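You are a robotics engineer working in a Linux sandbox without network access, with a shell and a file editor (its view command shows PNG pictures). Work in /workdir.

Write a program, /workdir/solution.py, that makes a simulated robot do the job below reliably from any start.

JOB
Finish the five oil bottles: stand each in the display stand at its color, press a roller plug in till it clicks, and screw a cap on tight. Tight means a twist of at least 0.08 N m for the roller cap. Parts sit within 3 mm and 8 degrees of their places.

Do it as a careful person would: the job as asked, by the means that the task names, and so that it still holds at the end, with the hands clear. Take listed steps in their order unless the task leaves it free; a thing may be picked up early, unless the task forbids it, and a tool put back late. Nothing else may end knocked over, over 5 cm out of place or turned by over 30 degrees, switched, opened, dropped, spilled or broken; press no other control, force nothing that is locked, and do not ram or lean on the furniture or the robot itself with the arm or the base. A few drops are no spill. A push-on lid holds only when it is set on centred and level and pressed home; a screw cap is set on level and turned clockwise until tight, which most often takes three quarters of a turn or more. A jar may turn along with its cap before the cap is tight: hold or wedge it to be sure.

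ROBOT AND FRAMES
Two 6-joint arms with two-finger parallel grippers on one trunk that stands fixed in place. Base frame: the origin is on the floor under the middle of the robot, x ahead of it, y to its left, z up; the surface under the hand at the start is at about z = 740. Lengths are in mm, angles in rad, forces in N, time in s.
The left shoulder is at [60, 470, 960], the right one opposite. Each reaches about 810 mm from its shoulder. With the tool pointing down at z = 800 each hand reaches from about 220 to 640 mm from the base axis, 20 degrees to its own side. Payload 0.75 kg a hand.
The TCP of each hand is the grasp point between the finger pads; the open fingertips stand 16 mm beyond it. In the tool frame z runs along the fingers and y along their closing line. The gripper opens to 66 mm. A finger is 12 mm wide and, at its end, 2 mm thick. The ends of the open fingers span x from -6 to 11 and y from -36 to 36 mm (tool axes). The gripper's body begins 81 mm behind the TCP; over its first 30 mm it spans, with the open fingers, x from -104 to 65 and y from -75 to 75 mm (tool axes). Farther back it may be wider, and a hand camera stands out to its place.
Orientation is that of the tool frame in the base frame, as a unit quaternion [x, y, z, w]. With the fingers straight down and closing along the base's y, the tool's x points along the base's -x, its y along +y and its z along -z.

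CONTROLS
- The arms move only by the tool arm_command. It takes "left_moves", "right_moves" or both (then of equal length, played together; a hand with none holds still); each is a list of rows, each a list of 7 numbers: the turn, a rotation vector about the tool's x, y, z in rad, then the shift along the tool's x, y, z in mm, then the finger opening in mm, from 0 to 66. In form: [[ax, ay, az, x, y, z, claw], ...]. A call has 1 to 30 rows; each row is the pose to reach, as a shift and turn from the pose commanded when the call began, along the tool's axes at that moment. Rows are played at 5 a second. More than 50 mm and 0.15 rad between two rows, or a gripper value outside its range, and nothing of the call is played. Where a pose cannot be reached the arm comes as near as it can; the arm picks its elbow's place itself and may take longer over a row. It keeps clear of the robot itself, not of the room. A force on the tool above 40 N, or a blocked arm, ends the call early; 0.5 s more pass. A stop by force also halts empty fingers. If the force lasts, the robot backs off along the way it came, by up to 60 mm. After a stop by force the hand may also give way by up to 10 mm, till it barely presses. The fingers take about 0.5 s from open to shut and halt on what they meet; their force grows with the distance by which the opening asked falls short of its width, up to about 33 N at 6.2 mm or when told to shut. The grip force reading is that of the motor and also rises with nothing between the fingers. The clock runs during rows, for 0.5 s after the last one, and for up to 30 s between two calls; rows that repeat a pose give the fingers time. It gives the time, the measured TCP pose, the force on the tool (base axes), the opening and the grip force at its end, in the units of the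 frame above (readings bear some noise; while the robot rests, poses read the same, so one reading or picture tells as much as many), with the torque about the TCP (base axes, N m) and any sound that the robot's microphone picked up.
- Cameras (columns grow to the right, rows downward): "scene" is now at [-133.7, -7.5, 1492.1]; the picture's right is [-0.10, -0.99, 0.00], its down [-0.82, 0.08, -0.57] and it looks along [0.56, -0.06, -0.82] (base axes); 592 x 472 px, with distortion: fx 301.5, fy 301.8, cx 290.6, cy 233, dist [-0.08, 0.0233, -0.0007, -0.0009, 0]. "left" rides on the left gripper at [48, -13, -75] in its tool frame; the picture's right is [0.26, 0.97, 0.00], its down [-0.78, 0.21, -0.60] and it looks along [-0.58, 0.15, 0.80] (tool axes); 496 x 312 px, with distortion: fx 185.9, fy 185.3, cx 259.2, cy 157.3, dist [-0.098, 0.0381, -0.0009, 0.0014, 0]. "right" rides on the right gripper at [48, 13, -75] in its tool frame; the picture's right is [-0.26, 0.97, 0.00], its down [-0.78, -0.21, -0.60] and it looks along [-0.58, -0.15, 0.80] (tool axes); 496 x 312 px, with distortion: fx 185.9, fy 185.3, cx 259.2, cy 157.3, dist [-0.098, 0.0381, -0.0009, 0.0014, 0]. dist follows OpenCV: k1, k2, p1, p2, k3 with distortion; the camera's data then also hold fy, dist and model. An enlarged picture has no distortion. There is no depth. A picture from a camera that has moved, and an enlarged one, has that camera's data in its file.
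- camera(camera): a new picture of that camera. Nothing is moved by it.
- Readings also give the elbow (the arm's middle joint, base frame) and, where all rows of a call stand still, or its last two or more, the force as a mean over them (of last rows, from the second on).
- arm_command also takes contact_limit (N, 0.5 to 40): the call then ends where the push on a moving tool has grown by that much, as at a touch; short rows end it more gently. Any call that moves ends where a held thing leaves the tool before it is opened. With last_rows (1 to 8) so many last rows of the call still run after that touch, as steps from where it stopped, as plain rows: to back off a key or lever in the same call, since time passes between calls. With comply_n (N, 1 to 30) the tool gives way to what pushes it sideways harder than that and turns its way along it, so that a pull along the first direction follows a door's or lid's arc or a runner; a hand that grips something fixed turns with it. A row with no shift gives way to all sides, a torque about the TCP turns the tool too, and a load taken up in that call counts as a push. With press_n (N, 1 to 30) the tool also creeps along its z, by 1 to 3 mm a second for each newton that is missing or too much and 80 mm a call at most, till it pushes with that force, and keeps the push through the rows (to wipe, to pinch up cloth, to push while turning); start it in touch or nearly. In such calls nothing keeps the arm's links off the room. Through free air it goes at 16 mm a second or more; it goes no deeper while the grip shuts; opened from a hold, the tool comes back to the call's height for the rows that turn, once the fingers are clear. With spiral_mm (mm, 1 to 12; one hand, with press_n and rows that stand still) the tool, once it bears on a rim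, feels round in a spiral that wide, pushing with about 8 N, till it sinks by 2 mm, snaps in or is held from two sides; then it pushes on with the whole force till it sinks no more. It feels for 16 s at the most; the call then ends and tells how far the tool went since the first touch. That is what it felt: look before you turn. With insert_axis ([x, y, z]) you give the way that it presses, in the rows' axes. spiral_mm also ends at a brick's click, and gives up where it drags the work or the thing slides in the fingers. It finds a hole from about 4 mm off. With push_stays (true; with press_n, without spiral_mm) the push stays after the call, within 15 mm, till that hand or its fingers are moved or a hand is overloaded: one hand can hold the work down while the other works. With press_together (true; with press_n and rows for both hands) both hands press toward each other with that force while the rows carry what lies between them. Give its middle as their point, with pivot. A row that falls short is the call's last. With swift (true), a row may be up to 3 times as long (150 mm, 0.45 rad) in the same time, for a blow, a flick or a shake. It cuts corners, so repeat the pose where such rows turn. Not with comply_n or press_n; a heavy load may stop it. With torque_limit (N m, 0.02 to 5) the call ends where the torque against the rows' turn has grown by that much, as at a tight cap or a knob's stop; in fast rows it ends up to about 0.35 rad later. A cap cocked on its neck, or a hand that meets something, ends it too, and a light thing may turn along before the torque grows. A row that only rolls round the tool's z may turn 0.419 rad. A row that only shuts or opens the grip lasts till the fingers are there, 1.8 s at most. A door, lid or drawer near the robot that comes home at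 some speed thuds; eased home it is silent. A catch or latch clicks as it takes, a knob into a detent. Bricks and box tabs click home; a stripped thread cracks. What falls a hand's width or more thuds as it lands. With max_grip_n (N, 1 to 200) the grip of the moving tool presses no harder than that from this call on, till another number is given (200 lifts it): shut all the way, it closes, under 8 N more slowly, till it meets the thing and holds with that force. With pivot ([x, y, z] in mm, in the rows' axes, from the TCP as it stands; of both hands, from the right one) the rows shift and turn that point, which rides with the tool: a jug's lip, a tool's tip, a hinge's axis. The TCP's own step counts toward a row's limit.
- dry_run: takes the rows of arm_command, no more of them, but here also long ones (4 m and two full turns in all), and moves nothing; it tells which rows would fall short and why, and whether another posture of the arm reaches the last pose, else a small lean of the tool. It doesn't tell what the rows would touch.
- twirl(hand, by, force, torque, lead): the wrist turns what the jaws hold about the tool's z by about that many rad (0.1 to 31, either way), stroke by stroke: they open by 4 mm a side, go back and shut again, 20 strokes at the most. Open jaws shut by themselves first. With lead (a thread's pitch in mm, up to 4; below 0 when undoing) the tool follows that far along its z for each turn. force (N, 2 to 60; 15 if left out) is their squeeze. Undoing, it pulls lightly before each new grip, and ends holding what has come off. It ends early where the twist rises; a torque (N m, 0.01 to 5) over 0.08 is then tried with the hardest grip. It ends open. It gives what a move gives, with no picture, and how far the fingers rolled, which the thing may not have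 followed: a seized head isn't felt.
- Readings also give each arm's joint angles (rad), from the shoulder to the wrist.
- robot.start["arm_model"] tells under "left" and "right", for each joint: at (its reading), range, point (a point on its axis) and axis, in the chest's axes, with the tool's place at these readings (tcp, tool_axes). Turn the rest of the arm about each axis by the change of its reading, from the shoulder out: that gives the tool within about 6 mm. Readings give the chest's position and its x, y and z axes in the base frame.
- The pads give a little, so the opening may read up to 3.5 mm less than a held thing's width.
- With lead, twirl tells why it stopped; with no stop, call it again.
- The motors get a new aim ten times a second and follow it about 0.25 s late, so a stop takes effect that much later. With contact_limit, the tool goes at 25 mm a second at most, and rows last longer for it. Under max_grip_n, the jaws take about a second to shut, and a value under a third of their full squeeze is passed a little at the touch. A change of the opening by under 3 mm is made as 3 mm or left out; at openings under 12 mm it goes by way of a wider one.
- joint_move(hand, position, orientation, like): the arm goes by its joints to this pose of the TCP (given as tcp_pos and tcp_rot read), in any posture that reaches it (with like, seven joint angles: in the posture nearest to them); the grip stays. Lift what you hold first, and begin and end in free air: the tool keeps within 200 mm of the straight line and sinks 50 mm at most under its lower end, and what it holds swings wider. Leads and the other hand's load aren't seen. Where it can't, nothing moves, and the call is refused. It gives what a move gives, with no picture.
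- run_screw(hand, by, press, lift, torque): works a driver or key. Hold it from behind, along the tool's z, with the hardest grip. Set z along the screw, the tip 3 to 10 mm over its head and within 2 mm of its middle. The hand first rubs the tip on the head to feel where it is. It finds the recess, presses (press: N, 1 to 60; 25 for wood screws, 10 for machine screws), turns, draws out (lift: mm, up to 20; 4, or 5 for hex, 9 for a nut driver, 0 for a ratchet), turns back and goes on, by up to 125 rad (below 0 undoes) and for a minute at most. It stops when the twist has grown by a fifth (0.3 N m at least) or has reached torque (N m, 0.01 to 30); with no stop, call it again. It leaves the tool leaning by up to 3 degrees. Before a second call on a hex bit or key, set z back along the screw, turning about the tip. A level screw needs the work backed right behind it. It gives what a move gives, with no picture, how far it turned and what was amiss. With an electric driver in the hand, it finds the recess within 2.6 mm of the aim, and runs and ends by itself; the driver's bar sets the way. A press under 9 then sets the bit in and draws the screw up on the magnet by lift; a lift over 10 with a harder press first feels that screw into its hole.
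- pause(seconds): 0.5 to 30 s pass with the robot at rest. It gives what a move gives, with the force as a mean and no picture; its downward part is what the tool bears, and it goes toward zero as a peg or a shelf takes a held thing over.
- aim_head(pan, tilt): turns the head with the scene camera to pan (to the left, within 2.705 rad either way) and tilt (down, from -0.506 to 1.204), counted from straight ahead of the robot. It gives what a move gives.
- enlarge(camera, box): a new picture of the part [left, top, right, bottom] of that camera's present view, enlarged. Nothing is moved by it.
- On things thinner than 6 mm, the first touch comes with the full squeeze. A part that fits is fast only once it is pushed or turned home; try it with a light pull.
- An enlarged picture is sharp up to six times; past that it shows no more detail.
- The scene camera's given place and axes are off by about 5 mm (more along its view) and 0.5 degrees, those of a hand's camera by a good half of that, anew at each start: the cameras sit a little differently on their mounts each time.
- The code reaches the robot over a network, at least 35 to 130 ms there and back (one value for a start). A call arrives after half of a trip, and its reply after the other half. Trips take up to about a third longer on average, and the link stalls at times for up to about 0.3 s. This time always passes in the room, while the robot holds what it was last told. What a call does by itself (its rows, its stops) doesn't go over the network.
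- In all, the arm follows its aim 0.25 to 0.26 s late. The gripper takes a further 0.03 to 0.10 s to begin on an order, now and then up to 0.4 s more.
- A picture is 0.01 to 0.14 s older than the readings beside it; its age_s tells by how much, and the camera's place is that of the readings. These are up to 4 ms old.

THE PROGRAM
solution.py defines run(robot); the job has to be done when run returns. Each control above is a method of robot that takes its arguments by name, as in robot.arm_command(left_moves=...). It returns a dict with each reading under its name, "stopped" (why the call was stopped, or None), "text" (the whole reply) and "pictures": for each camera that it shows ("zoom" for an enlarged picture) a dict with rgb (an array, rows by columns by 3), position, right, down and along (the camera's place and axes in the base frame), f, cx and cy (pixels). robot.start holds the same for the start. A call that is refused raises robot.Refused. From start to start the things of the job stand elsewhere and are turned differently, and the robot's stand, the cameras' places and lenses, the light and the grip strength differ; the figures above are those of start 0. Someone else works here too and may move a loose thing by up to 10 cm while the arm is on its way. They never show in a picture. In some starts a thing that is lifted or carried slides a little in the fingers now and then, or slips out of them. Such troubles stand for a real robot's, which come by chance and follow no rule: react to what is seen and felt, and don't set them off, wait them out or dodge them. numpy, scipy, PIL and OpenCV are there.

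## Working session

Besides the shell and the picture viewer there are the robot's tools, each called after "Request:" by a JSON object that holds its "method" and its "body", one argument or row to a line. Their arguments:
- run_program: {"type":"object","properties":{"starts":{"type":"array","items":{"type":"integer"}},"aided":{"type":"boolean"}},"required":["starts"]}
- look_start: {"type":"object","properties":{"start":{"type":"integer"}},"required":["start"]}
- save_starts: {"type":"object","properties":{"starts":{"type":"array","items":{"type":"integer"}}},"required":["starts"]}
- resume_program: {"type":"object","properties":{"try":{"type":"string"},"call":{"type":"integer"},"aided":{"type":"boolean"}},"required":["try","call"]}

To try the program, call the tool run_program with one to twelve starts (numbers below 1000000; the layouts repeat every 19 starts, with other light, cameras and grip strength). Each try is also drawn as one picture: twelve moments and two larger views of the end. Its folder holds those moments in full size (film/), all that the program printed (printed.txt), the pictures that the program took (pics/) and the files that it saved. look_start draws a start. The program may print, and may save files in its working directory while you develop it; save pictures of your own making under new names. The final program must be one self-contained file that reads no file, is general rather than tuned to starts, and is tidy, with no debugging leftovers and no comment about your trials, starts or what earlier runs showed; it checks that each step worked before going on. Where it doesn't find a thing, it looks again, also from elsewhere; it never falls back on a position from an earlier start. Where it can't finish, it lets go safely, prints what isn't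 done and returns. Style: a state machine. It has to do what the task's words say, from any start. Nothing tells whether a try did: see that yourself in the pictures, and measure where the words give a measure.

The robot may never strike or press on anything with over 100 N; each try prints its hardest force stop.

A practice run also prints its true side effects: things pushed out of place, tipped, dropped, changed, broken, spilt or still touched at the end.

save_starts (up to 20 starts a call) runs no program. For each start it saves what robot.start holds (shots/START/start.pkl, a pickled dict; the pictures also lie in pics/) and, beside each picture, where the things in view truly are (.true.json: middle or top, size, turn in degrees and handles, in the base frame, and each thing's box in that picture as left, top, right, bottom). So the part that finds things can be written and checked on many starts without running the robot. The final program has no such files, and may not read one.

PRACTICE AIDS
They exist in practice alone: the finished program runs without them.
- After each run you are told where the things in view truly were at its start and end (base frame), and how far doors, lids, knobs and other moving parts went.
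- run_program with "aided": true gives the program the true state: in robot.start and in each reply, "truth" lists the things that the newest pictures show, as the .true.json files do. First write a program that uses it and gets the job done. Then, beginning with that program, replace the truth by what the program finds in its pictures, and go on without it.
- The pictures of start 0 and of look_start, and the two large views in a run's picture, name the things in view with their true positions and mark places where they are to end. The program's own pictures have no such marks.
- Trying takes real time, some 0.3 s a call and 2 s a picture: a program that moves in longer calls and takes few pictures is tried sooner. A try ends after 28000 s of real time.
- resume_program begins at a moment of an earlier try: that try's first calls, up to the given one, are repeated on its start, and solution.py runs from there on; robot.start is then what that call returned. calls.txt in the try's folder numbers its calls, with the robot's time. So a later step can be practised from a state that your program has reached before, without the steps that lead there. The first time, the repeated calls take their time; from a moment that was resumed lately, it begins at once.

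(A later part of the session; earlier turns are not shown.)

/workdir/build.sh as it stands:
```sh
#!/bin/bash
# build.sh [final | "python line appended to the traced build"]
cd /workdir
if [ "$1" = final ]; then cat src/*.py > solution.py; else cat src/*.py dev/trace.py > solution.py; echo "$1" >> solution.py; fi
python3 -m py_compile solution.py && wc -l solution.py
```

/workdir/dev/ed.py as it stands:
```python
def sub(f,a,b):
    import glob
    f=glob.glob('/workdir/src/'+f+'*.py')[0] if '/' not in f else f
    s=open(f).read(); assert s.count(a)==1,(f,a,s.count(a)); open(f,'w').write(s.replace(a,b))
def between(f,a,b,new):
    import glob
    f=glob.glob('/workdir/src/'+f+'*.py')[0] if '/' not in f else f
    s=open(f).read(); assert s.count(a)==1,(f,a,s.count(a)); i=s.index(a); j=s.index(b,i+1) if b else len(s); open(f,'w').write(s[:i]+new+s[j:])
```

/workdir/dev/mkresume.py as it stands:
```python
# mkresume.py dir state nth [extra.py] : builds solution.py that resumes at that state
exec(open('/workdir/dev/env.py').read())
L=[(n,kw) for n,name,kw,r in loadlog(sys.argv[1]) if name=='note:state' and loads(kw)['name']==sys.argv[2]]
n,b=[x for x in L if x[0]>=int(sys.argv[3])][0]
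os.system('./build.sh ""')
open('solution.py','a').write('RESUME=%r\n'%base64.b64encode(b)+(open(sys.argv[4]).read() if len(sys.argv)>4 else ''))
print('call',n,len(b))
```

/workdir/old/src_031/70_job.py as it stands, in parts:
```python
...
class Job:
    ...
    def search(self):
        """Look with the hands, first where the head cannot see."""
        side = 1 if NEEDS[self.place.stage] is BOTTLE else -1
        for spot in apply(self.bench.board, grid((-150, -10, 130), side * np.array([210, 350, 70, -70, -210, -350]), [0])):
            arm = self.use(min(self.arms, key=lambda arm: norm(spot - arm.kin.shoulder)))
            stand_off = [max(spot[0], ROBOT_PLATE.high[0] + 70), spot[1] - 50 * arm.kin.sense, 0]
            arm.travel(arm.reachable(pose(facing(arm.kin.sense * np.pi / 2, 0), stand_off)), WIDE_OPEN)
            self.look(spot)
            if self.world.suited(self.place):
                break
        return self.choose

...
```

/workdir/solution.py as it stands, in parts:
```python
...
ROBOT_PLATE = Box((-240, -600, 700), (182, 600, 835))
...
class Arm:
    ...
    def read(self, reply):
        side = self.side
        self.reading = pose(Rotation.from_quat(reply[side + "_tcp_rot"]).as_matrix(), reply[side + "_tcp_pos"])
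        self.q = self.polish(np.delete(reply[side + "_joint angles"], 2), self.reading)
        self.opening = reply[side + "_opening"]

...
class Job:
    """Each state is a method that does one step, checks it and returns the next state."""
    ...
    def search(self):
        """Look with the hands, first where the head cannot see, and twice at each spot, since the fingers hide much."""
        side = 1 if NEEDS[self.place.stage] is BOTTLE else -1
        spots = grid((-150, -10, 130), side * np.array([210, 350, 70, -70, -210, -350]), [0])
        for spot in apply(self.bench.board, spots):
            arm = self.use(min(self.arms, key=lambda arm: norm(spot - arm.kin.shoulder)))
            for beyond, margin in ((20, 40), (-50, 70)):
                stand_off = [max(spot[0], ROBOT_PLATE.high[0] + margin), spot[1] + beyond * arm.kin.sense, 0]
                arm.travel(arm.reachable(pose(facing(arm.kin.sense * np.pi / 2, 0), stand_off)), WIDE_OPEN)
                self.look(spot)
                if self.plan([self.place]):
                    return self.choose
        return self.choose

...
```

```bash
cd /workdir && python3 - <<'E'
exec(open('/workdir/dev/ed.py').read())
sub('70','for beyond in (20, -50):','for beyond, margin in ((20, 40), (-50, 70)):')
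sub('70','max(spot[0], ROBOT_PLATE.high[0] + 70)','max(spot[0], ROBOT_PLATE.high[0] + margin)')
E
./build.sh final; awk 'length>120' solution.py
cat > dev/x_s.py <<'E'
STOP=lambda j,name: name!='search'
Job.plan=lambda j,places: False
Job.choose=lambda j: None
E
python3 dev/mkresume.py runs/058_start251 search 171 dev/x_s.py
```

```text
1905 solution.py
2031 solution.py
call 171 58981
```

Request:
{"method": "resume_program", "body": {
  "try": "058_start251",
  "call": 171,
  "aided": true
}}

```text
start 251: the program ran to its end; ended at 591 s after 117 calls; force stops 0; side effects: none; picture: runs/060_start251/film.png
truly, at the start (base frame, mm): lavender blend bottle middle [228.0, 36.0, 783.0], turned -177.0 degrees; mint blend bottle middle [253.0, 245.0, 750.0], turned -179.0 degrees; rose blend bottle middle [235.0, -29.0, 783.0], turned -35.0 degrees; lemon blend bottle middle [312.0, 117.0, 783.0], turned 106.0 degrees; juniper blend bottle middle [200.0, 100.0, 783.0], turned 15.0 degrees; roller plug middle [224.0, -180.0, 756.0], turned -18.0 degrees; roller cap middle [337.0, -285.0, 765.0], turned 0.0 degrees; roller plug middle [313.0, -239.0, 756.0], turned 88.0 degrees; roller cap middle [337.0, -335.0, 765.0], turned 0.0 degrees; roller plug middle [252.0, -290.0, 765.0], turned 0.0 degrees; roller cap middle [337.0, -385.0, 765.0], turned 0.0 degrees; roller plug middle [287.0, -367.0, 756.0], turned -146.0 degrees; roller cap middle [450.0, -250.0, 759.0], turned 155.0 degrees; roller plug middle [242.0, -462.0, 747.0], turned 8.0 degrees; roller cap middle [494.0, -333.0, 751.0], turned 86.0 degrees; bottling board middle [337.0, -110.0, 752.0], turned -90.0 degrees
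truly, at the end (base frame, mm): lavender blend bottle middle [388.0, -15.0, 791.0], turned 23.0 degrees; mint blend bottle middle [388.0, -62.0, 791.0], turned 23.0 degrees; rose blend bottle middle [388.0, -110.0, 791.0], turned 140.0 degrees; lemon blend bottle middle [387.0, -157.0, 791.0], turned -164.0 degrees; juniper blend bottle middle [200.0, 100.0, 783.0], turned 15.0 degrees; roller plug middle [224.0, -180.0, 756.0], turned -18.0 degrees; roller cap middle [337.0, -285.0, 765.0], turned 0.0 degrees; roller plug middle [313.0, -239.0, 756.0], turned 88.0 degrees; roller cap middle [337.0, -335.0, 765.0], turned 0.0 degrees; roller plug middle [252.0, -290.0, 765.0], turned 0.0 degrees; roller cap middle [337.0, -385.0, 765.0], turned 0.0 degrees; roller plug middle [287.0, -367.0, 756.0], turned -146.0 degrees; roller cap middle [450.0, -250.0, 759.0], turned 155.0 degrees; roller plug middle [242.0, -462.0, 747.0], turned 8.0 degrees; roller cap middle [494.0, -333.0, 751.0], turned 86.0 degrees; blue face towel middle [667.0, -537.0, 760.0], its own corners [[647.0, -439.0, 766.0], [734.0, -463.0, 743.0], [699.0, -480.0, 753.0], [529.0, -601.0, 743.0]], 27% lying open
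```

```bash
cd /workdir; d=$(ls -dt runs/*/ | head -1); echo $d; grep -vE "line|fit " $d/out.txt | cut -c1-170 | head -60
```

```text
runs/060_start251/
   0 SEARCH t0 
   3    obs +b0 197,103S 0.70;
   6    obs
   9    obs
  12    obs
  17    obs
  20    obs
  23    obs +p 221,-176L-108 0.73;
  26    obs =p 221,-176L-108 0.61;
  29    obs =c 334,-280S 0.89/3.1; =p 284,-362L124 0.71; =p 249,-285S 0.71;
  32    obs =c 334,-280S 0.87/3.3; =p 249,-285S 0.66; =p 284,-362L124 0.65;
  35    obs =p 239,-457L98 0.67; =p 284,-362L124 0.58;
  38    obs =p 240,-458L97 0.68;
  42    obs
  45    obs
  48    obs
  51    obs
  56    obs
  59    obs
  62    obs =p 221,-176L-107 0.69;
  65    obs =p 311,-235L-2 0.62;
  68    obs =c 334,-280S 0.88/3.5; =c 334,-330S 0.64/3.5; =p 249,-285S 0.76; =p 311,-235L-2 0.63;
  71    obs =c 334,-280S 0.91/3.6; =c 334,-330S 0.86/3.7; =c 334,-380S 0.66/3.3; =p 284,-362L123 0.68; =p 311,-235L-4 0.58;
  74    obs =c 334,-381S 0.91/3.2; =p 240,-458L97 0.70; =p 284,-362L122 0.66;
  77    obs =c 334,-381S 0.91/3.3; =p 284,-362L122 0.67;
  82    obs
  85    obs
  88    obs
  91    obs
  96    obs
  99    obs
 102    obs
 105    obs =c 447,-245L65 0.87/0.0;
 108    obs =c 447,-245L64 0.90/0.4; =c 491,-328L-4 0.78/0.8;
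 111    obs =c 447,-245L64 0.88/0.9; =c 490,-328L-2 0.78/0.7;
 114    obs
 117    obs
 117 END [0, 1, 1, 1, 1] t590 cpu 54
```

```bash
cd /workdir && ./build.sh final && awk 'length>120' solution.py; cp solution.py old/final_061.py; rm -rf old/src_061; cp -r src old/src_061
```

```text
1905 solution.py
```

Request:
{"method": "run_program", "body": {
  "starts": [260,261,262,263,264,265,266,267,268,269,270,271]
}}

```text
start 260: the program ran to its end; ended at 2201 s after 936 calls; force stops 0; side effects: none; picture: runs/061_start260/film.png
truly, at the start (base frame, mm): lavender blend bottle middle [367.0, 121.0, 787.0], turned 0.0 degrees; mint blend bottle middle [376.0, 344.0, 750.0], turned -180.0 degrees; rose blend bottle middle [393.0, 29.0, 783.0], turned -92.0 degrees; lemon blend bottle middle [314.0, 249.0, 783.0], turned 108.0 degrees; juniper blend bottle middle [283.0, 152.0, 774.0], turned 17.0 degrees; roller plug middle [384.0, -102.0, 756.0], turned 46.0 degrees; roller cap middle [437.0, -185.0, 765.0], turned 0.0 degrees; roller plug middle [409.0, -137.0, 756.0], turned 109.0 degrees; roller cap middle [437.0, -235.0, 765.0], turned 0.0 degrees; roller plug middle [403.0, -195.0, 756.0], turned -15.0 degrees; roller cap middle [437.0, -285.0, 765.0], turned 0.0 degrees; roller plug middle [352.0, -235.0, 765.0], turned 0.0 degrees; roller cap middle [540.0, -182.0, 759.0], turned -172.0 degrees; roller plug middle [385.0, -352.0, 747.0], turned -87.0 degrees; roller cap middle [633.0, -312.0, 750.0], turned 144.0 degrees; display stand middle [482.0, -10.0, 763.0], turned -90.0 degrees
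truly, at the end (base frame, mm): lavender blend bottle middle [528.0, 58.0, 791.0], turned 37.0 degrees; mint blend bottle middle [516.0, 12.0, 791.0], turned -56.0 degrees; rose blend bottle middle [504.0, -33.0, 791.0], turned -138.0 degrees; lemon blend bottle middle [492.0, -79.0, 791.0], turned -7.0 degrees; juniper blend bottle middle [479.0, -125.0, 791.0], turned -123.0 degrees; roller plug middle [479.0, -125.0, 830.0], turned 30.0 degrees; roller cap middle [492.0, -79.0, 829.0], turned -174.0 degrees; roller cap middle [516.0, 12.0, 829.0], turned -167.0 degrees; roller cap middle [504.0, -33.0, 829.0], turned -31.0 degrees; roller cap middle [528.0, 58.0, 829.0], turned 36.0 degrees; roller cap middle [479.0, -125.0, 829.0], turned 15.0 degrees
check: the stand is not where it was
check: the stand is not where it was
check: the stand is not where it was
check: the stand is not where it was
All five bottles stand at their colours, plugged and capped.

start 261: the program ran to its end; ended at 1911 s after 829 calls; force stops 0; side effects: none; picture: runs/061_start261/film.png
truly, at the start (base frame, mm): lavender blend bottle middle [423.0, 75.0, 783.0], turned 24.0 degrees; mint blend bottle middle [480.0, 251.0, 783.0], turned -81.0 degrees; rose blend bottle middle [420.0, -27.0, 783.0], turned -114.0 degrees; lemon blend bottle middle [383.0, 151.0, 774.0], turned 166.0 degrees; juniper blend bottle middle [424.0, 112.0, 783.0], turned 104.0 degrees; roller plug middle [463.0, -99.0, 756.0], turned -51.0 degrees; roller cap middle [537.0, -235.0, 765.0], turned 0.0 degrees; roller plug middle [372.0, -156.0, 747.0], turned 112.0 degrees; roller cap middle [498.0, -283.0, 759.0], turned 132.0 degrees; roller plug middle [409.0, -237.0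, 756.0], turned 67.0 degrees; roller cap middle [525.0, -414.0, 750.0], turned -157.0 degrees; roller plug middle [403.0, -269.0, 756.0], turned 1.0 degrees; roller cap middle [607.0, -235.0, 765.0], turned 0.0 degrees; roller plug middle [359.0, -339.0, 747.0], turned -168.0 degrees; roller cap middle [599.0, -274.0, 759.0], turned 50.0 degrees; bottling board middle [537.0, -60.0, 752.0], turned -90.0 degrees
truly, at the end (base frame, mm): lavender blend bottle middle [579.0, 27.0, 791.0], turned -160.0 degrees; mint blend bottle middle [579.0, -20.0, 791.0], turned 79.0 degrees; rose blend bottle middle [578.0, -67.0, 791.0], turned 74.0 degrees; lemon blend bottle middle [578.0, -114.0, 791.0], turned 52.0 degrees; juniper blend bottle middle [578.0, -161.0, 791.0], turned -30.0 degrees; roller cap middle [579.0, -20.0, 829.0], turned -162.0 degrees; roller cap middle [578.0, -114.0, 829.0], turned 15.0 degrees; roller cap middle [579.0, 27.0, 829.0], turned 8.0 degrees; roller cap middle [578.0, -67.0, 829.0], turned -128.0 degrees; roller cap middle [578.0, -161.0, 829.0], turned 16.0 degrees
All five bottles stand at their colours, plugged and capped.

start 262: the program ran to its end; ended at 1885 s after 787 calls; force stops 0; side effects: none; picture: runs/061_start262/film.png
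truly, at the start (base frame, mm): lavender blend bottle middle [212.0, 99.0, 750.0], turned -89.0 degrees; mint blend bottle middle [293.0, 289.0, 774.0], turned -57.0 degrees; rose blend bottle middle [235.0, 41.0, 774.0], turned -175.0 degrees; lemon blend bottle middle [212.0, 192.0, 750.0], turned 94.0 degrees; juniper blend bottle middle [317.0, 119.0, 787.0], turned 36.0 degrees; roller cap middle [360.0, -205.0, 759.0], turned 23.0 degrees; roller plug middle [264.0, -206.0, 756.0], turned 144.0 degrees; roller cap middle [387.0, -285.0, 765.0], turned 0.0 degrees; roller plug middle [302.0, -240.0, 765.0], turned 0.0 degrees; roller cap middle [405.0, -346.0, 759.0], turned -31.0 degrees; roller plug middle [302.0, -285.0, 765.0], turned 0.0 degrees; roller cap middle [497.0, -177.0, 759.0], turned 86.0 degrees; roller plug middle [344.0, -324.0, 756.0], turned -2.0 degrees; roller cap middle [452.0, -266.0, 759.0], turned -175.0 degrees; bottling board middle [387.0, -60.0, 752.0], turned -90.0 degrees; display stand middle [432.0, -60.0, 763.0], turned -90.0 degrees
truly, at the end (base frame, mm): lavender blend bottle middle [436.0, 34.0, 791.0], turned 97.0 degrees; mint blend bottle middle [435.0, -13.0, 791.0], turned -20.0 degrees; rose blend bottle middle [434.0, -60.0, 791.0], turned -61.0 degrees; lemon blend bottle middle [433.0, -107.0, 791.0], turned -136.0 degrees; juniper blend bottle middle [432.0, -154.0, 791.0], turned -83.0 degrees; roller cap middle [436.0, 34.0, 829.0], turned 19.0 degrees; roller cap middle [435.0, -13.0, 829.0], turned -132.0 degrees; roller cap middle [434.0, -60.0, 829.0], turned 32.0 degrees; roller cap middle [432.0, -154.0, 829.0], turned 22.0 degrees; roller cap middle [433.0, -107.0, 829.0], turned 41.0 degrees
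All five bottles stand at their colours, plugged and capped.

start 263: the program ran to its end; ended at 2305 s after 957 calls; force stops 0; side effects: none; picture: runs/061_start263/film.png
truly, at the start (base frame, mm): lavender blend bottle middle [302.0, 24.0, 750.0], turned 89.0 degrees; mint blend bottle middle [411.0, 272.0, 774.0], turned -17.0 degrees; rose blend bottle middle [356.0, -26.0, 783.0], turned -113.0 degrees; lemon blend bottle middle [305.0, 200.0, 750.0], turned 86.0 degrees; juniper blend bottle middle [359.0, 87.0, 783.0], turned 61.0 degrees; roller plug middle [466.0, -168.0, 756.0], turned -79.0 degrees; roller cap middle [487.0, -235.0, 765.0], turned 0.0 degrees; roller plug middle [402.0, -195.0, 765.0], turned 0.0 degrees; roller cap middle [487.0, -285.0, 765.0], turned 0.0 degrees; roller plug middle [306.0, -213.0, 747.0], turned -92.0 degrees; roller cap middle [487.0, -335.0, 765.0], turned 0.0 degrees; roller plug middle [307.0, -304.0, 747.0], turned 1.0 degrees; roller cap middle [575.0, -213.0, 759.0], turned -121.0 degrees; roller plug middle [393.0, -393.0, 747.0], turned 167.0 degrees; roller cap middle [552.0, -315.0, 759.0], turned 74.0 degrees; bottling board middle [487.0, -60.0, 752.0], turned -90.0 degrees
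truly, at the end (base frame, mm): lavender blend bottle middle [548.0, 17.0, 791.0], turned -98.0 degrees; mint blend bottle middle [540.0, -30.0, 791.0], turned -53.0 degrees; rose blend bottle middle [533.0, -76.0, 791.0], turned -158.0 degrees; lemon blend bottle middle [525.0, -123.0, 791.0], turned 74.0 degrees; juniper blend bottle middle [518.0, -169.0, 791.0], turned -115.0 degrees; roller cap middle [548.0, 17.0, 829.0], turned -153.0 degrees; roller cap middle [540.0, -30.0, 829.0], turned -88.0 degrees; roller cap middle [533.0, -76.0, 829.0], turned -175.0 degrees; roller cap middle [518.0, -169.0, 829.0], turned 5.0 degrees; roller cap middle [525.0, -123.0, 829.0], turned -117.0 degrees
check: the stand is not where it was
check: the stand is not where it was
All five bottles stand at their colours, plugged and capped.

start 264: the program ran to its end; ended at 1925 s after 809 calls; force stops 0; side effects: none; picture: runs/061_start264/film.png
truly, at the start (base frame, mm): lavender blend bottle middle [251.0, 77.0, 750.0], turned 85.0 degrees; mint blend bottle middle [260.0, 182.0, 750.0], turned -90.0 degrees; rose blend bottle middle [419.0, 46.0, 783.0], turned 29.0 degrees; lemon blend bottle middle [310.0, 144.0, 783.0], turned -97.0 degrees; juniper blend bottle middle [367.0, 119.0, 787.0], turned 36.0 degrees; roller plug middle [384.0, -99.0, 756.0], turned 86.0 degrees; roller cap middle [456.0, -213.0, 759.0], turned -62.0 degrees; roller plug middle [381.0, -165.0, 756.0], turned -125.0 degrees; roller cap middle [452.0, -284.0, 759.0], turned 122.0 degrees; roller plug middle [305.0, -252.0, 756.0], turned 111.0 degrees; roller cap middle [437.0, -335.0, 765.0], turned 0.0 degrees; roller plug middle [384.0, -284.0,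 756.0], turned -59.0 degrees; roller cap middle [515.0, -226.0, 759.0], turned 144.0 degrees; roller plug middle [404.0, -389.0, 747.0], turned 97.0 degrees; roller cap middle [606.0, -312.0, 750.0], turned -14.0 degrees; bottling board middle [437.0, -60.0, 752.0], turned -90.0 degrees
truly, at the end (base frame, mm): lavender blend bottle middle [482.0, 38.0, 791.0], turned 168.0 degrees; mint blend bottle middle [483.0, -10.0, 791.0], turned -20.0 degrees; rose blend bottle middle [484.0, -57.0, 791.0], turned -109.0 degrees; lemon blend bottle middle [485.0, -104.0, 791.0], turned 139.0 degrees; juniper blend bottle middle [486.0, -151.0, 791.0], turned -101.0 degrees; roller cap middle [484.0, -57.0, 829.0], turned -31.0 degrees; roller cap middle [482.0, 38.0, 829.0], turned -33.0 degrees; roller cap middle [483.0, -10.0, 829.0], turned -128.0 degrees; roller cap middle [485.0, -104.0, 829.0], turned 37.0 degrees; roller cap middle [486.0, -151.0, 829.0], turned 157.0 degrees
All five bottles stand at their colours, plugged and capped.

start 265: the program ran to its end; ended at 1940 s after 821 calls; force stops 0; side effects: none; picture: runs/061_start265/film.png
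truly, at the start (base frame, mm): lavender blend bottle middle [516.0, 106.0, 783.0], turned 108.0 degrees; mint blend bottle middle [499.0, 268.0, 783.0], turned 102.0 degrees; rose blend bottle middle [417.0, 61.0, 783.0], turned -53.0 degrees; lemon blend bottle middle [467.0, 217.0, 787.0], turned 27.0 degrees; juniper blend bottle middle [370.0, 144.0, 774.0], turned 70.0 degrees; roller plug middle [442.0, -45.0, 756.0], turned 103.0 degrees; roller cap middle [537.0, -185.0, 765.0], turned 0.0 degrees; roller plug middle [490.0, -112.0, 756.0], turned 171.0 degrees; roller cap middle [563.0, -227.0, 759.0], turned 88.0 degrees; roller plug middle [403.0, -167.0, 756.0], turned -34.0 degrees; roller cap middle [537.0, -285.0, 765.0], turned 0.0 degrees; roller plug middle [401.0, -232.0, 756.0], turned -168.0 degrees; roller cap middle [672.0, -190.0, 759.0], turned -28.0 degrees; roller plug middle [366.0, -255.0, 747.0], turned -82.0 degrees; roller cap middle [663.0, -252.0, 759.0], turned -6.0 degrees; bottling board middle [537.0, -10.0, 752.0], turned -90.0 degrees
truly, at the end (base frame, mm): lavender blend bottle middle [567.0, 82.0, 791.0], turned -19.0 degrees; mint blend bottle middle [566.0, 35.0, 791.0], turned -130.0 degrees; rose blend bottle middle [563.0, -12.0, 791.0], turned -115.0 degrees; lemon blend bottle middle [561.0, -59.0, 791.0], turned 108.0 degrees; juniper blend bottle middle [559.0, -106.0, 791.0], turned -94.0 degrees; roller cap middle [566.0, 35.0, 829.0], turned 139.0 degrees; roller cap middle [567.0, 82.0, 829.0], turned 18.0 degrees; roller cap middle [563.0, -12.0, 829.0], turned -155.0 degrees; roller cap middle [561.0, -59.0, 829.0], turned 4.0 degrees; roller cap middle [559.0, -106.0, 829.0], turned -36.0 degrees
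check: the stand is not where it was
All five bottles stand at their colours, plugged and capped.

start 266: the program ran to its end; ended at 2277 s after 945 calls; force stops 0; side effects: none; picture: runs/061_start266/film.png
truly, at the start (base frame, mm): lavender blend bottle middle [355.0, 134.0, 750.0], turned -88.0 degrees; mint blend bottle middle [417.0, 336.0, 774.0], turned 144.0 degrees; rose blend bottle middle [378.0, 89.0, 774.0], turned 31.0 degrees; lemon blend bottle middle [429.0, 217.0, 783.0], turned 104.0 degrees; juniper blend bottle middle [353.0, 198.0, 750.0], turned -91.0 degrees; roller plug middle [486.0, -40.0, 756.0], turned 166.0 degrees; roller cap middle [537.0, -185.0, 765.0], turned 0.0 degrees; roller plug middle [371.0, -102.0, 747.0], turned 89.0 degrees; roller cap middle [537.0, -235.0, 765.0], turned 0.0 degrees; roller plug middle [486.0, -163.0, 756.0], turned -125.0 degrees; roller cap middle [523.0, -312.0, 759.0], turned -83.0 degrees; roller plug middle [412.0, -210.0, 756.0], turned -76.0 degrees; roller cap middle [659.0, -132.0, 759.0], turned 64.0 degrees; roller plug middle [411.0, -276.0, 756.0], turned 136.0 degrees; roller cap middle [661.0, -201.0, 759.0], turned 35.0 degrees; bottling board middle [537.0, -10.0, 752.0], turned -90.0 degrees
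truly, at the end (base frame, mm): lavender blend bottle middle [581.0, 82.0, 791.0], turned -71.0 degrees; mint blend bottle middle [578.0, 36.0, 791.0], turned 73.0 degrees; rose blend bottle middle [576.0, -12.0, 791.0], turned -76.0 degrees; lemon blend bottle middle [573.0, -59.0, 791.0], turned 47.0 degrees; juniper blend bottle middle [570.0, -106.0, 791.0], turned 25.0 degrees; roller cap middle [576.0, -12.0, 829.0], turned -170.0 degrees; roller cap middle [578.0, 36.0, 829.0], turned 150.0 degrees; roller plug middle [570.0, -106.0, 830.0], turned 53.0 degrees; roller cap middle [573.0, -59.0, 829.0], turned -16.0 degrees; roller cap middle [570.0, -106.0, 829.0], turned -22.0 degrees; roller cap middle [581.0, 82.0, 829.0], turned -12.0 degrees
grasp: the left arm stopped in row 11 (left hand): the held thing left the tool; the commanded pose is now the measured one
All five bottles stand at their colours, plugged and capped.

start 267: the program ran to its end; ended at 1949 s after 772 calls; force stops 0; side effects: none; picture: runs/061_start267/film.png
truly, at the start (base frame, mm): lavender blend bottle middle [308.0, 154.0, 783.0], turned 16.0 degrees; mint blend bottle middle [405.0, 263.0, 783.0], turned 121.0 degrees; rose blend bottle middle [380.0, 6.0, 783.0], turned -163.0 degrees; lemon blend bottle middle [331.0, 240.0, 783.0], turned -94.0 degrees; juniper blend bottle middle [410.0, 189.0, 783.0], turned 103.0 degrees; roller plug middle [370.0, -64.0, 756.0], turned -65.0 degrees; roller cap middle [426.0, -158.0, 759.0], turned -6.0 degrees; roller plug middle [397.0, -116.0, 756.0], turned -97.0 degrees; roller cap middle [437.0, -235.0, 765.0], turned 0.0 degrees; roller plug middle [327.0, -191.0, 756.0], turned -21.0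 degrees; roller cap middle [437.0, -285.0, 765.0], turned 0.0 degrees; roller plug middle [406.0, -210.0, 756.0], turned 88.0 degrees; roller cap middle [529.0, -192.0, 759.0], turned -27.0 degrees; roller plug middle [352.0, -345.0, 747.0], turned -125.0 degrees; roller cap middle [594.0, -251.0, 750.0], turned 88.0 degrees; bottling board middle [437.0, -10.0, 752.0], turned -90.0 degrees
truly, at the end (base frame, mm): lavender blend bottle middle [482.0, 79.0, 791.0], turned -67.0 degrees; mint blend bottle middle [479.0, 32.0, 791.0], turned 82.0 degrees; rose blend bottle middle [477.0, -15.0, 791.0], turned -176.0 degrees; lemon blend bottle middle [475.0, -62.0, 791.0], turned -62.0 degrees; juniper blend bottle middle [472.0, -109.0, 791.0], turned -38.0 degrees; roller cap middle [475.0, -62.0, 829.0], turned -38.0 degrees; roller cap middle [477.0, -15.0, 829.0], turned -13.0 degrees; roller cap middle [479.0, 32.0, 829.0], turned -148.0 degrees; roller cap middle [482.0, 79.0, 829.0], turned 31.0 degrees; roller cap middle [472.0, -109.0, 829.0], turned 45.0 degrees
All five bottles stand at their colours, plugged and capped.

start 268: the program ran to its end; ended at 2167 s after 911 calls; force stops 0; side effects: none; picture: runs/061_start268/film.png
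truly, at the start (base frame, mm): lavender blend bottle middle [348.0, 19.0, 783.0], turned 5.0 degrees; mint blend bottle middle [230.0, 207.0, 774.0], turned -147.0 degrees; rose blend bottle middle [269.0, -32.0, 783.0], turned 52.0 degrees; lemon blend bottle middle [212.0, 155.0, 750.0], turned 82.0 degrees; juniper blend bottle middle [235.0, 93.0, 774.0], turned 151.0 degrees; roller plug middle [309.0, -163.0, 756.0], turned 20.0 degrees; roller cap middle [366.0, -227.0, 759.0], turned 8.0 degrees; roller plug middle [333.0, -230.0, 756.0], turned -76.0 degrees; roller cap middle [412.0, -348.0, 759.0], turned -77.0 degrees; roller plug middle [253.0, -315.0, 756.0], turned -39.0 degrees; roller cap middle [387.0, -385.0, 765.0], turned 0.0 degrees; roller cap middle [462.0, -263.0, 759.0], turned 123.0 degrees; roller cap middle [457.0, -335.0, 765.0], turned 0.0 degrees; display stand middle [432.0, -110.0, 763.0], turned -90.0 degrees; bottling board middle [387.0, -110.0, 752.0], turned -90.0 degrees; bottle leaflet middle [704.0, -114.0, 873.0], turned -88.0 degrees
truly, at the end (base frame, mm): lavender blend bottle middle [433.0, -15.0, 791.0], turned -174.0 degrees; mint blend bottle middle [433.0, -62.0, 791.0], turned -23.0 degrees; rose blend bottle middle [434.0, -110.0, 791.0], turned -124.0 degrees; lemon blend bottle middle [434.0, -157.0, 791.0], turned -80.0 degrees; juniper blend bottle middle [434.0, -204.0, 791.0], turned -43.0 degrees; roller cap middle [434.0, -110.0, 829.0], turned 21.0 degrees; roller cap middle [434.0, -204.0, 829.0], turned 34.0 degrees; roller cap middle [433.0, -62.0, 829.0], turned -125.0 degrees; roller cap middle [434.0, -157.0, 829.0], turned -2.0 degrees; roller cap middle [433.0, -15.0, 829.0], turned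 -119.0 degrees
All five bottles stand at their colours, plugged and capped.

start 269: the program ran to its end; ended at 1795 s after 773 calls; force stops 0; side effects: none; picture: runs/061_start269/film.png
truly, at the start (base frame, mm): lavender blend bottle middle [265.0, 96.0, 783.0], turned 128.0 degrees; mint blend bottle middle [321.0, 305.0, 774.0], turned -165.0 degrees; rose blend bottle middle [251.0, 17.0, 783.0], turned 2.0 degrees; lemon blend bottle middle [273.0, 150.0, 783.0], turned 38.0 degrees; juniper blend bottle middle [317.0, 119.0, 787.0], turned 36.0 degrees; roller plug middle [340.0, -135.0, 756.0], turned 173.0 degrees; roller cap middle [366.0, -221.0, 759.0], turned 177.0 degrees; roller plug middle [271.0, -178.0, 756.0], turned -36.0 degrees; roller cap middle [387.0, -285.0, 765.0], turned 0.0 degrees; roller plug middle [302.0, -240.0, 765.0], turned 0.0 degrees; roller cap middle [374.0, -322.0, 759.0], turned 22.0 degrees; roller cap middle [455.0, -221.0, 759.0], turned -177.0 degrees; roller plug middle [302.0, -330.0, 765.0], turned 0.0 degrees; roller cap middle [511.0, -277.0, 759.0], turned -30.0 degrees; bottling board middle [387.0, -60.0, 752.0], turned -90.0 degrees; display stand middle [432.0, -60.0, 763.0], turned -90.0 degrees
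truly, at the end (base frame, mm): lavender blend bottle middle [435.0, 30.0, 791.0], turned -36.0 degrees; mint blend bottle middle [433.0, -17.0, 791.0], turned -110.0 degrees; rose blend bottle middle [431.0, -65.0, 791.0], turned 74.0 degrees; lemon blend bottle middle [429.0, -111.0, 791.0], turned -116.0 degrees; juniper blend bottle middle [427.0, -158.0, 791.0], turned -90.0 degrees; roller cap middle [427.0, -158.0, 829.0], turned 23.0 degrees; roller cap middle [433.0, -17.0, 829.0], turned 173.0 degrees; roller cap middle [435.0, 30.0, 829.0], turned 0.0 degrees; roller cap middle [429.0, -111.0, 829.0], turned 7.0 degrees; roller cap middle [431.0, -65.0, 829.0], turned 11.0 degrees
All five bottles stand at their colours, plugged and capped.

start 270: the program ran to its end; ended at 2176 s after 911 calls; force stops 0; side effects: none; picture: runs/061_start270/film.png
truly, at the start (base frame, mm): lavender blend bottle middle [228.0, 36.0, 783.0], turned -177.0 degrees; mint blend bottle middle [253.0, 245.0, 750.0], turned -179.0 degrees; rose blend bottle middle [235.0, -29.0, 783.0], turned -35.0 degrees; lemon blend bottle middle [312.0, 117.0, 783.0], turned 106.0 degrees; juniper blend bottle middle [200.0, 100.0, 783.0], turned 15.0 degrees; roller plug middle [224.0, -180.0, 756.0], turned -18.0 degrees; roller cap middle [337.0, -285.0, 765.0], turned 0.0 degrees; roller plug middle [313.0, -239.0, 756.0], turned 88.0 degrees; roller cap middle [337.0, -335.0, 765.0], turned 0.0 degrees; roller cap middle [337.0, -385.0, 765.0], turned 0.0 degrees; roller plug middle [287.0, -367.0, 756.0], turned -146.0 degrees; roller cap middle [450.0, -250.0, 759.0], turned 155.0 degrees; roller plug middle [242.0, -462.0, 747.0], turned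 8.0 degrees; roller cap middle [494.0, -333.0, 751.0], turned 86.0 degrees; display stand middle [382.0, -110.0, 763.0], turned -90.0 degrees; bottling board middle [337.0, -110.0, 752.0], turned -90.0 degrees
truly, at the end (base frame, mm): lavender blend bottle middle [387.0, -1.0, 791.0], turned -20.0 degrees; mint blend bottle middle [377.0, -47.0, 791.0], turned -1.0 degrees; rose blend bottle middle [366.0, -93.0, 791.0], turned 73.0 degrees; lemon blend bottle middle [356.0, -139.0, 791.0], turned 124.0 degrees; juniper blend bottle middle [345.0, -185.0, 791.0], turned -57.0 degrees; roller cap middle [377.0, -47.0, 829.0], turned -123.0 degrees; roller cap middle [387.0, -1.0, 829.0], turned -13.0 degrees; roller cap middle [366.0, -93.0, 829.0], turned -9.0 degrees; roller cap middle [356.0, -139.0, 829.0], turned -156.0 degrees; roller cap middle [345.0, -185.0, 829.0], turned -157.0 degrees; blue face towel middle [667.0, -537.0, 760.0], its own corners [[647.0, -439.0, 766.0], [734.0, -463.0, 743.0], [699.0, -480.0, 753.0], [529.0, -601.0, 743.0]], 27% lying open
check: the stand is not where it was
All five bottles stand at their colours, plugged and capped.

start 271: the program ran to its end; ended at 2456 s after 1081 calls; force stops 0; side effects: none; picture: runs/061_start271/film.png
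truly, at the start (base frame, mm): lavender blend bottle middle [219.0, 2.0, 774.0], turned -140.0 degrees; mint blend bottle middle [318.0, 179.0, 774.0], turned 138.0 degrees; rose blend bottle middle [286.0, -127.0, 783.0], turned 116.0 degrees; lemon blend bottle middle [230.0, 80.0, 774.0], turned 90.0 degrees; juniper blend bottle middle [269.0, 27.0, 783.0], turned -121.0 degrees; roller plug middle [279.0, -216.0, 756.0], turned -81.0 degrees; roller cap middle [342.0, -344.0, 759.0], turned 134.0 degrees; roller plug middle [229.0, -235.0, 747.0], turned 174.0 degrees; roller cap middle [348.0, -399.0, 759.0], turned -72.0 degrees; roller cap middle [363.0, -445.0, 759.0], turned -56.0 degrees; roller plug middle [266.0, -365.0, 756.0], turned 135.0 degrees; roller cap middle [427.0, -330.0, 759.0], turned -22.0 degrees; roller plug middle [268.0, -464.0, 756.0], turned -35.0 degrees; roller cap middle [517.0, -368.0, 759.0], turned 155.0 degrees; bottling board middle [387.0, -160.0, 752.0], turned -90.0 degrees; display stand middle [432.0, -160.0, 763.0], turned -90.0 degrees
truly, at the end (base frame, mm): lavender blend bottle middle [433.0, -66.0, 791.0], turned 48.0 degrees; mint blend bottle middle [433.0, -113.0, 791.0], turned -10.0 degrees; rose blend bottle middle [432.0, -160.0, 791.0], turned 99.0 degrees; lemon blend bottle middle [432.0, -207.0, 791.0], turned 70.0 degrees; juniper blend bottle middle [432.0, -254.0, 791.0], turned -106.0 degrees; roller plug middle [433.0, -113.0, 830.0], turned 51.0 degrees; roller cap middle [432.0, -207.0, 829.0], turned -162.0 degrees; roller cap middle [432.0, -254.0, 829.0], turned -156.0 degrees; roller cap middle [433.0, -113.0, 829.0], turned 40.0 degrees; roller plug middle [433.0, -66.0, 830.0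], turned 74.0 degrees; roller cap middle [433.0, -66.0, 829.0], turned 59.0 degrees; roller plug middle [432.0, -160.0, 830.0], turned 20.0 degrees; roller cap middle [432.0, -160.0, 829.0], turned 32.0 degrees
insert: the plug has tipped between the fingers
insert: the plug has tipped between the fingers
All five bottles stand at their colours, plugged and capped.
```

View /workdir/runs/061_start260/film.png

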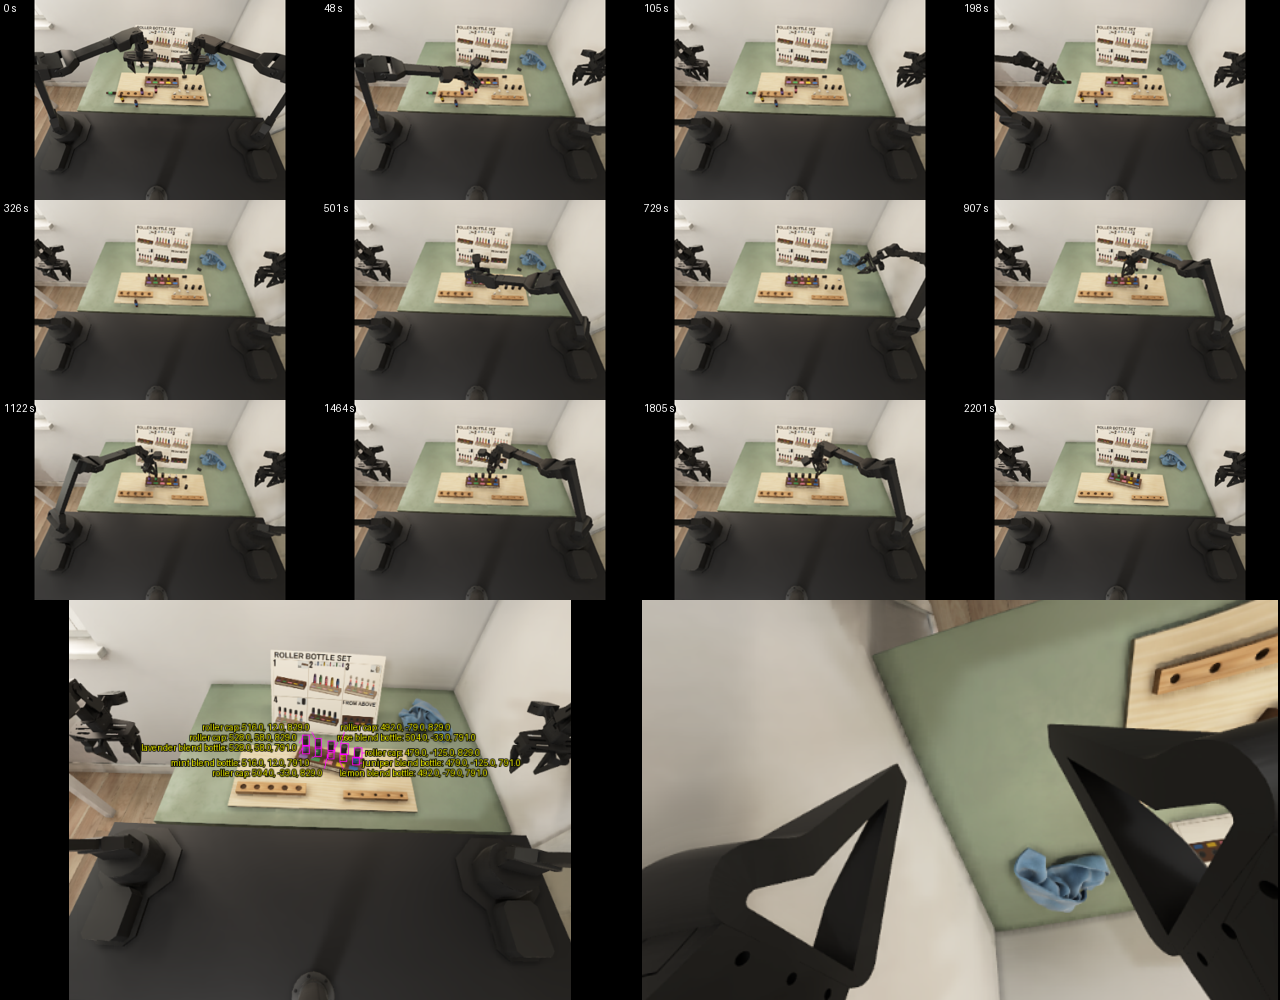

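```bash
cd /workdir; ls runs/061_start260/film; cmp solution.py old/final_061.py && echo same
```

```text
00_0s.png
01_48s.png
02_105s.png
03_198s.png
04_326s.png
05_501s.png
06_729s.png
07_907s.png
08_1122s.png
09_1464s.png
10_1805s.png
11_2201s.png
same
```

```bash
cd /workdir && cmp solution.py old/final_061.py && echo same && wc -l solution.py && python3 -c "import ast;ast.parse(open('solution.py').read());print('parses')" && grep -nE "open\(|np\.load|imread|pickle|truth|imwrite|\.save\(" solution.py | head; ls runs | tail -14
```

```text
same
1905 solution.py
parses
059_start251
060_start251
061_start260
061_start261
061_start262
061_start263
061_start264
061_start265
061_start266
061_start267
061_start268
061_start269
061_start270
061_start271
```

```bash
cd /workdir && for d in runs/061_start*; do echo "== $d"; cat $d/printed.txt | head -20; done; grep -nE "#" solution.py | grep -iE "start [0-9]|trial|run [0-9]|earlier|debug|todo" | head
```

```text
== runs/061_start260
check: the stand is not where it was
check: the stand is not where it was
check: the stand is not where it was
check: the stand is not where it was
All five bottles stand at their colours, plugged and capped.
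== runs/061_start261
All five bottles stand at their colours, plugged and capped.
== runs/061_start262
All five bottles stand at their colours, plugged and capped.
== runs/061_start263
check: the stand is not where it was
check: the stand is not where it was
All five bottles stand at their colours, plugged and capped.
== runs/061_start264
All five bottles stand at their colours, plugged and capped.
== runs/061_start265
check: the stand is not where it was
All five bottles stand at their colours, plugged and capped.
== runs/061_start266
grasp: the left arm stopped in row 11 (left hand): the held thing left the tool; the commanded pose is now the measured one
All five bottles stand at their colours, plugged and capped.
== runs/061_start267
All five bottles stand at their colours, plugged and capped.
== runs/061_start268
All five bottles stand at their colours, plugged and capped.
== runs/061_start269
All five bottles stand at their colours, plugged and capped.
== runs/061_start270
check: the stand is not where it was
All five bottles stand at their colours, plugged and capped.
== runs/061_start271
insert: the plug has tipped between the fingers
insert: the plug has tipped between the fingers
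All five bottles stand at their colours, plugged and capped.
```

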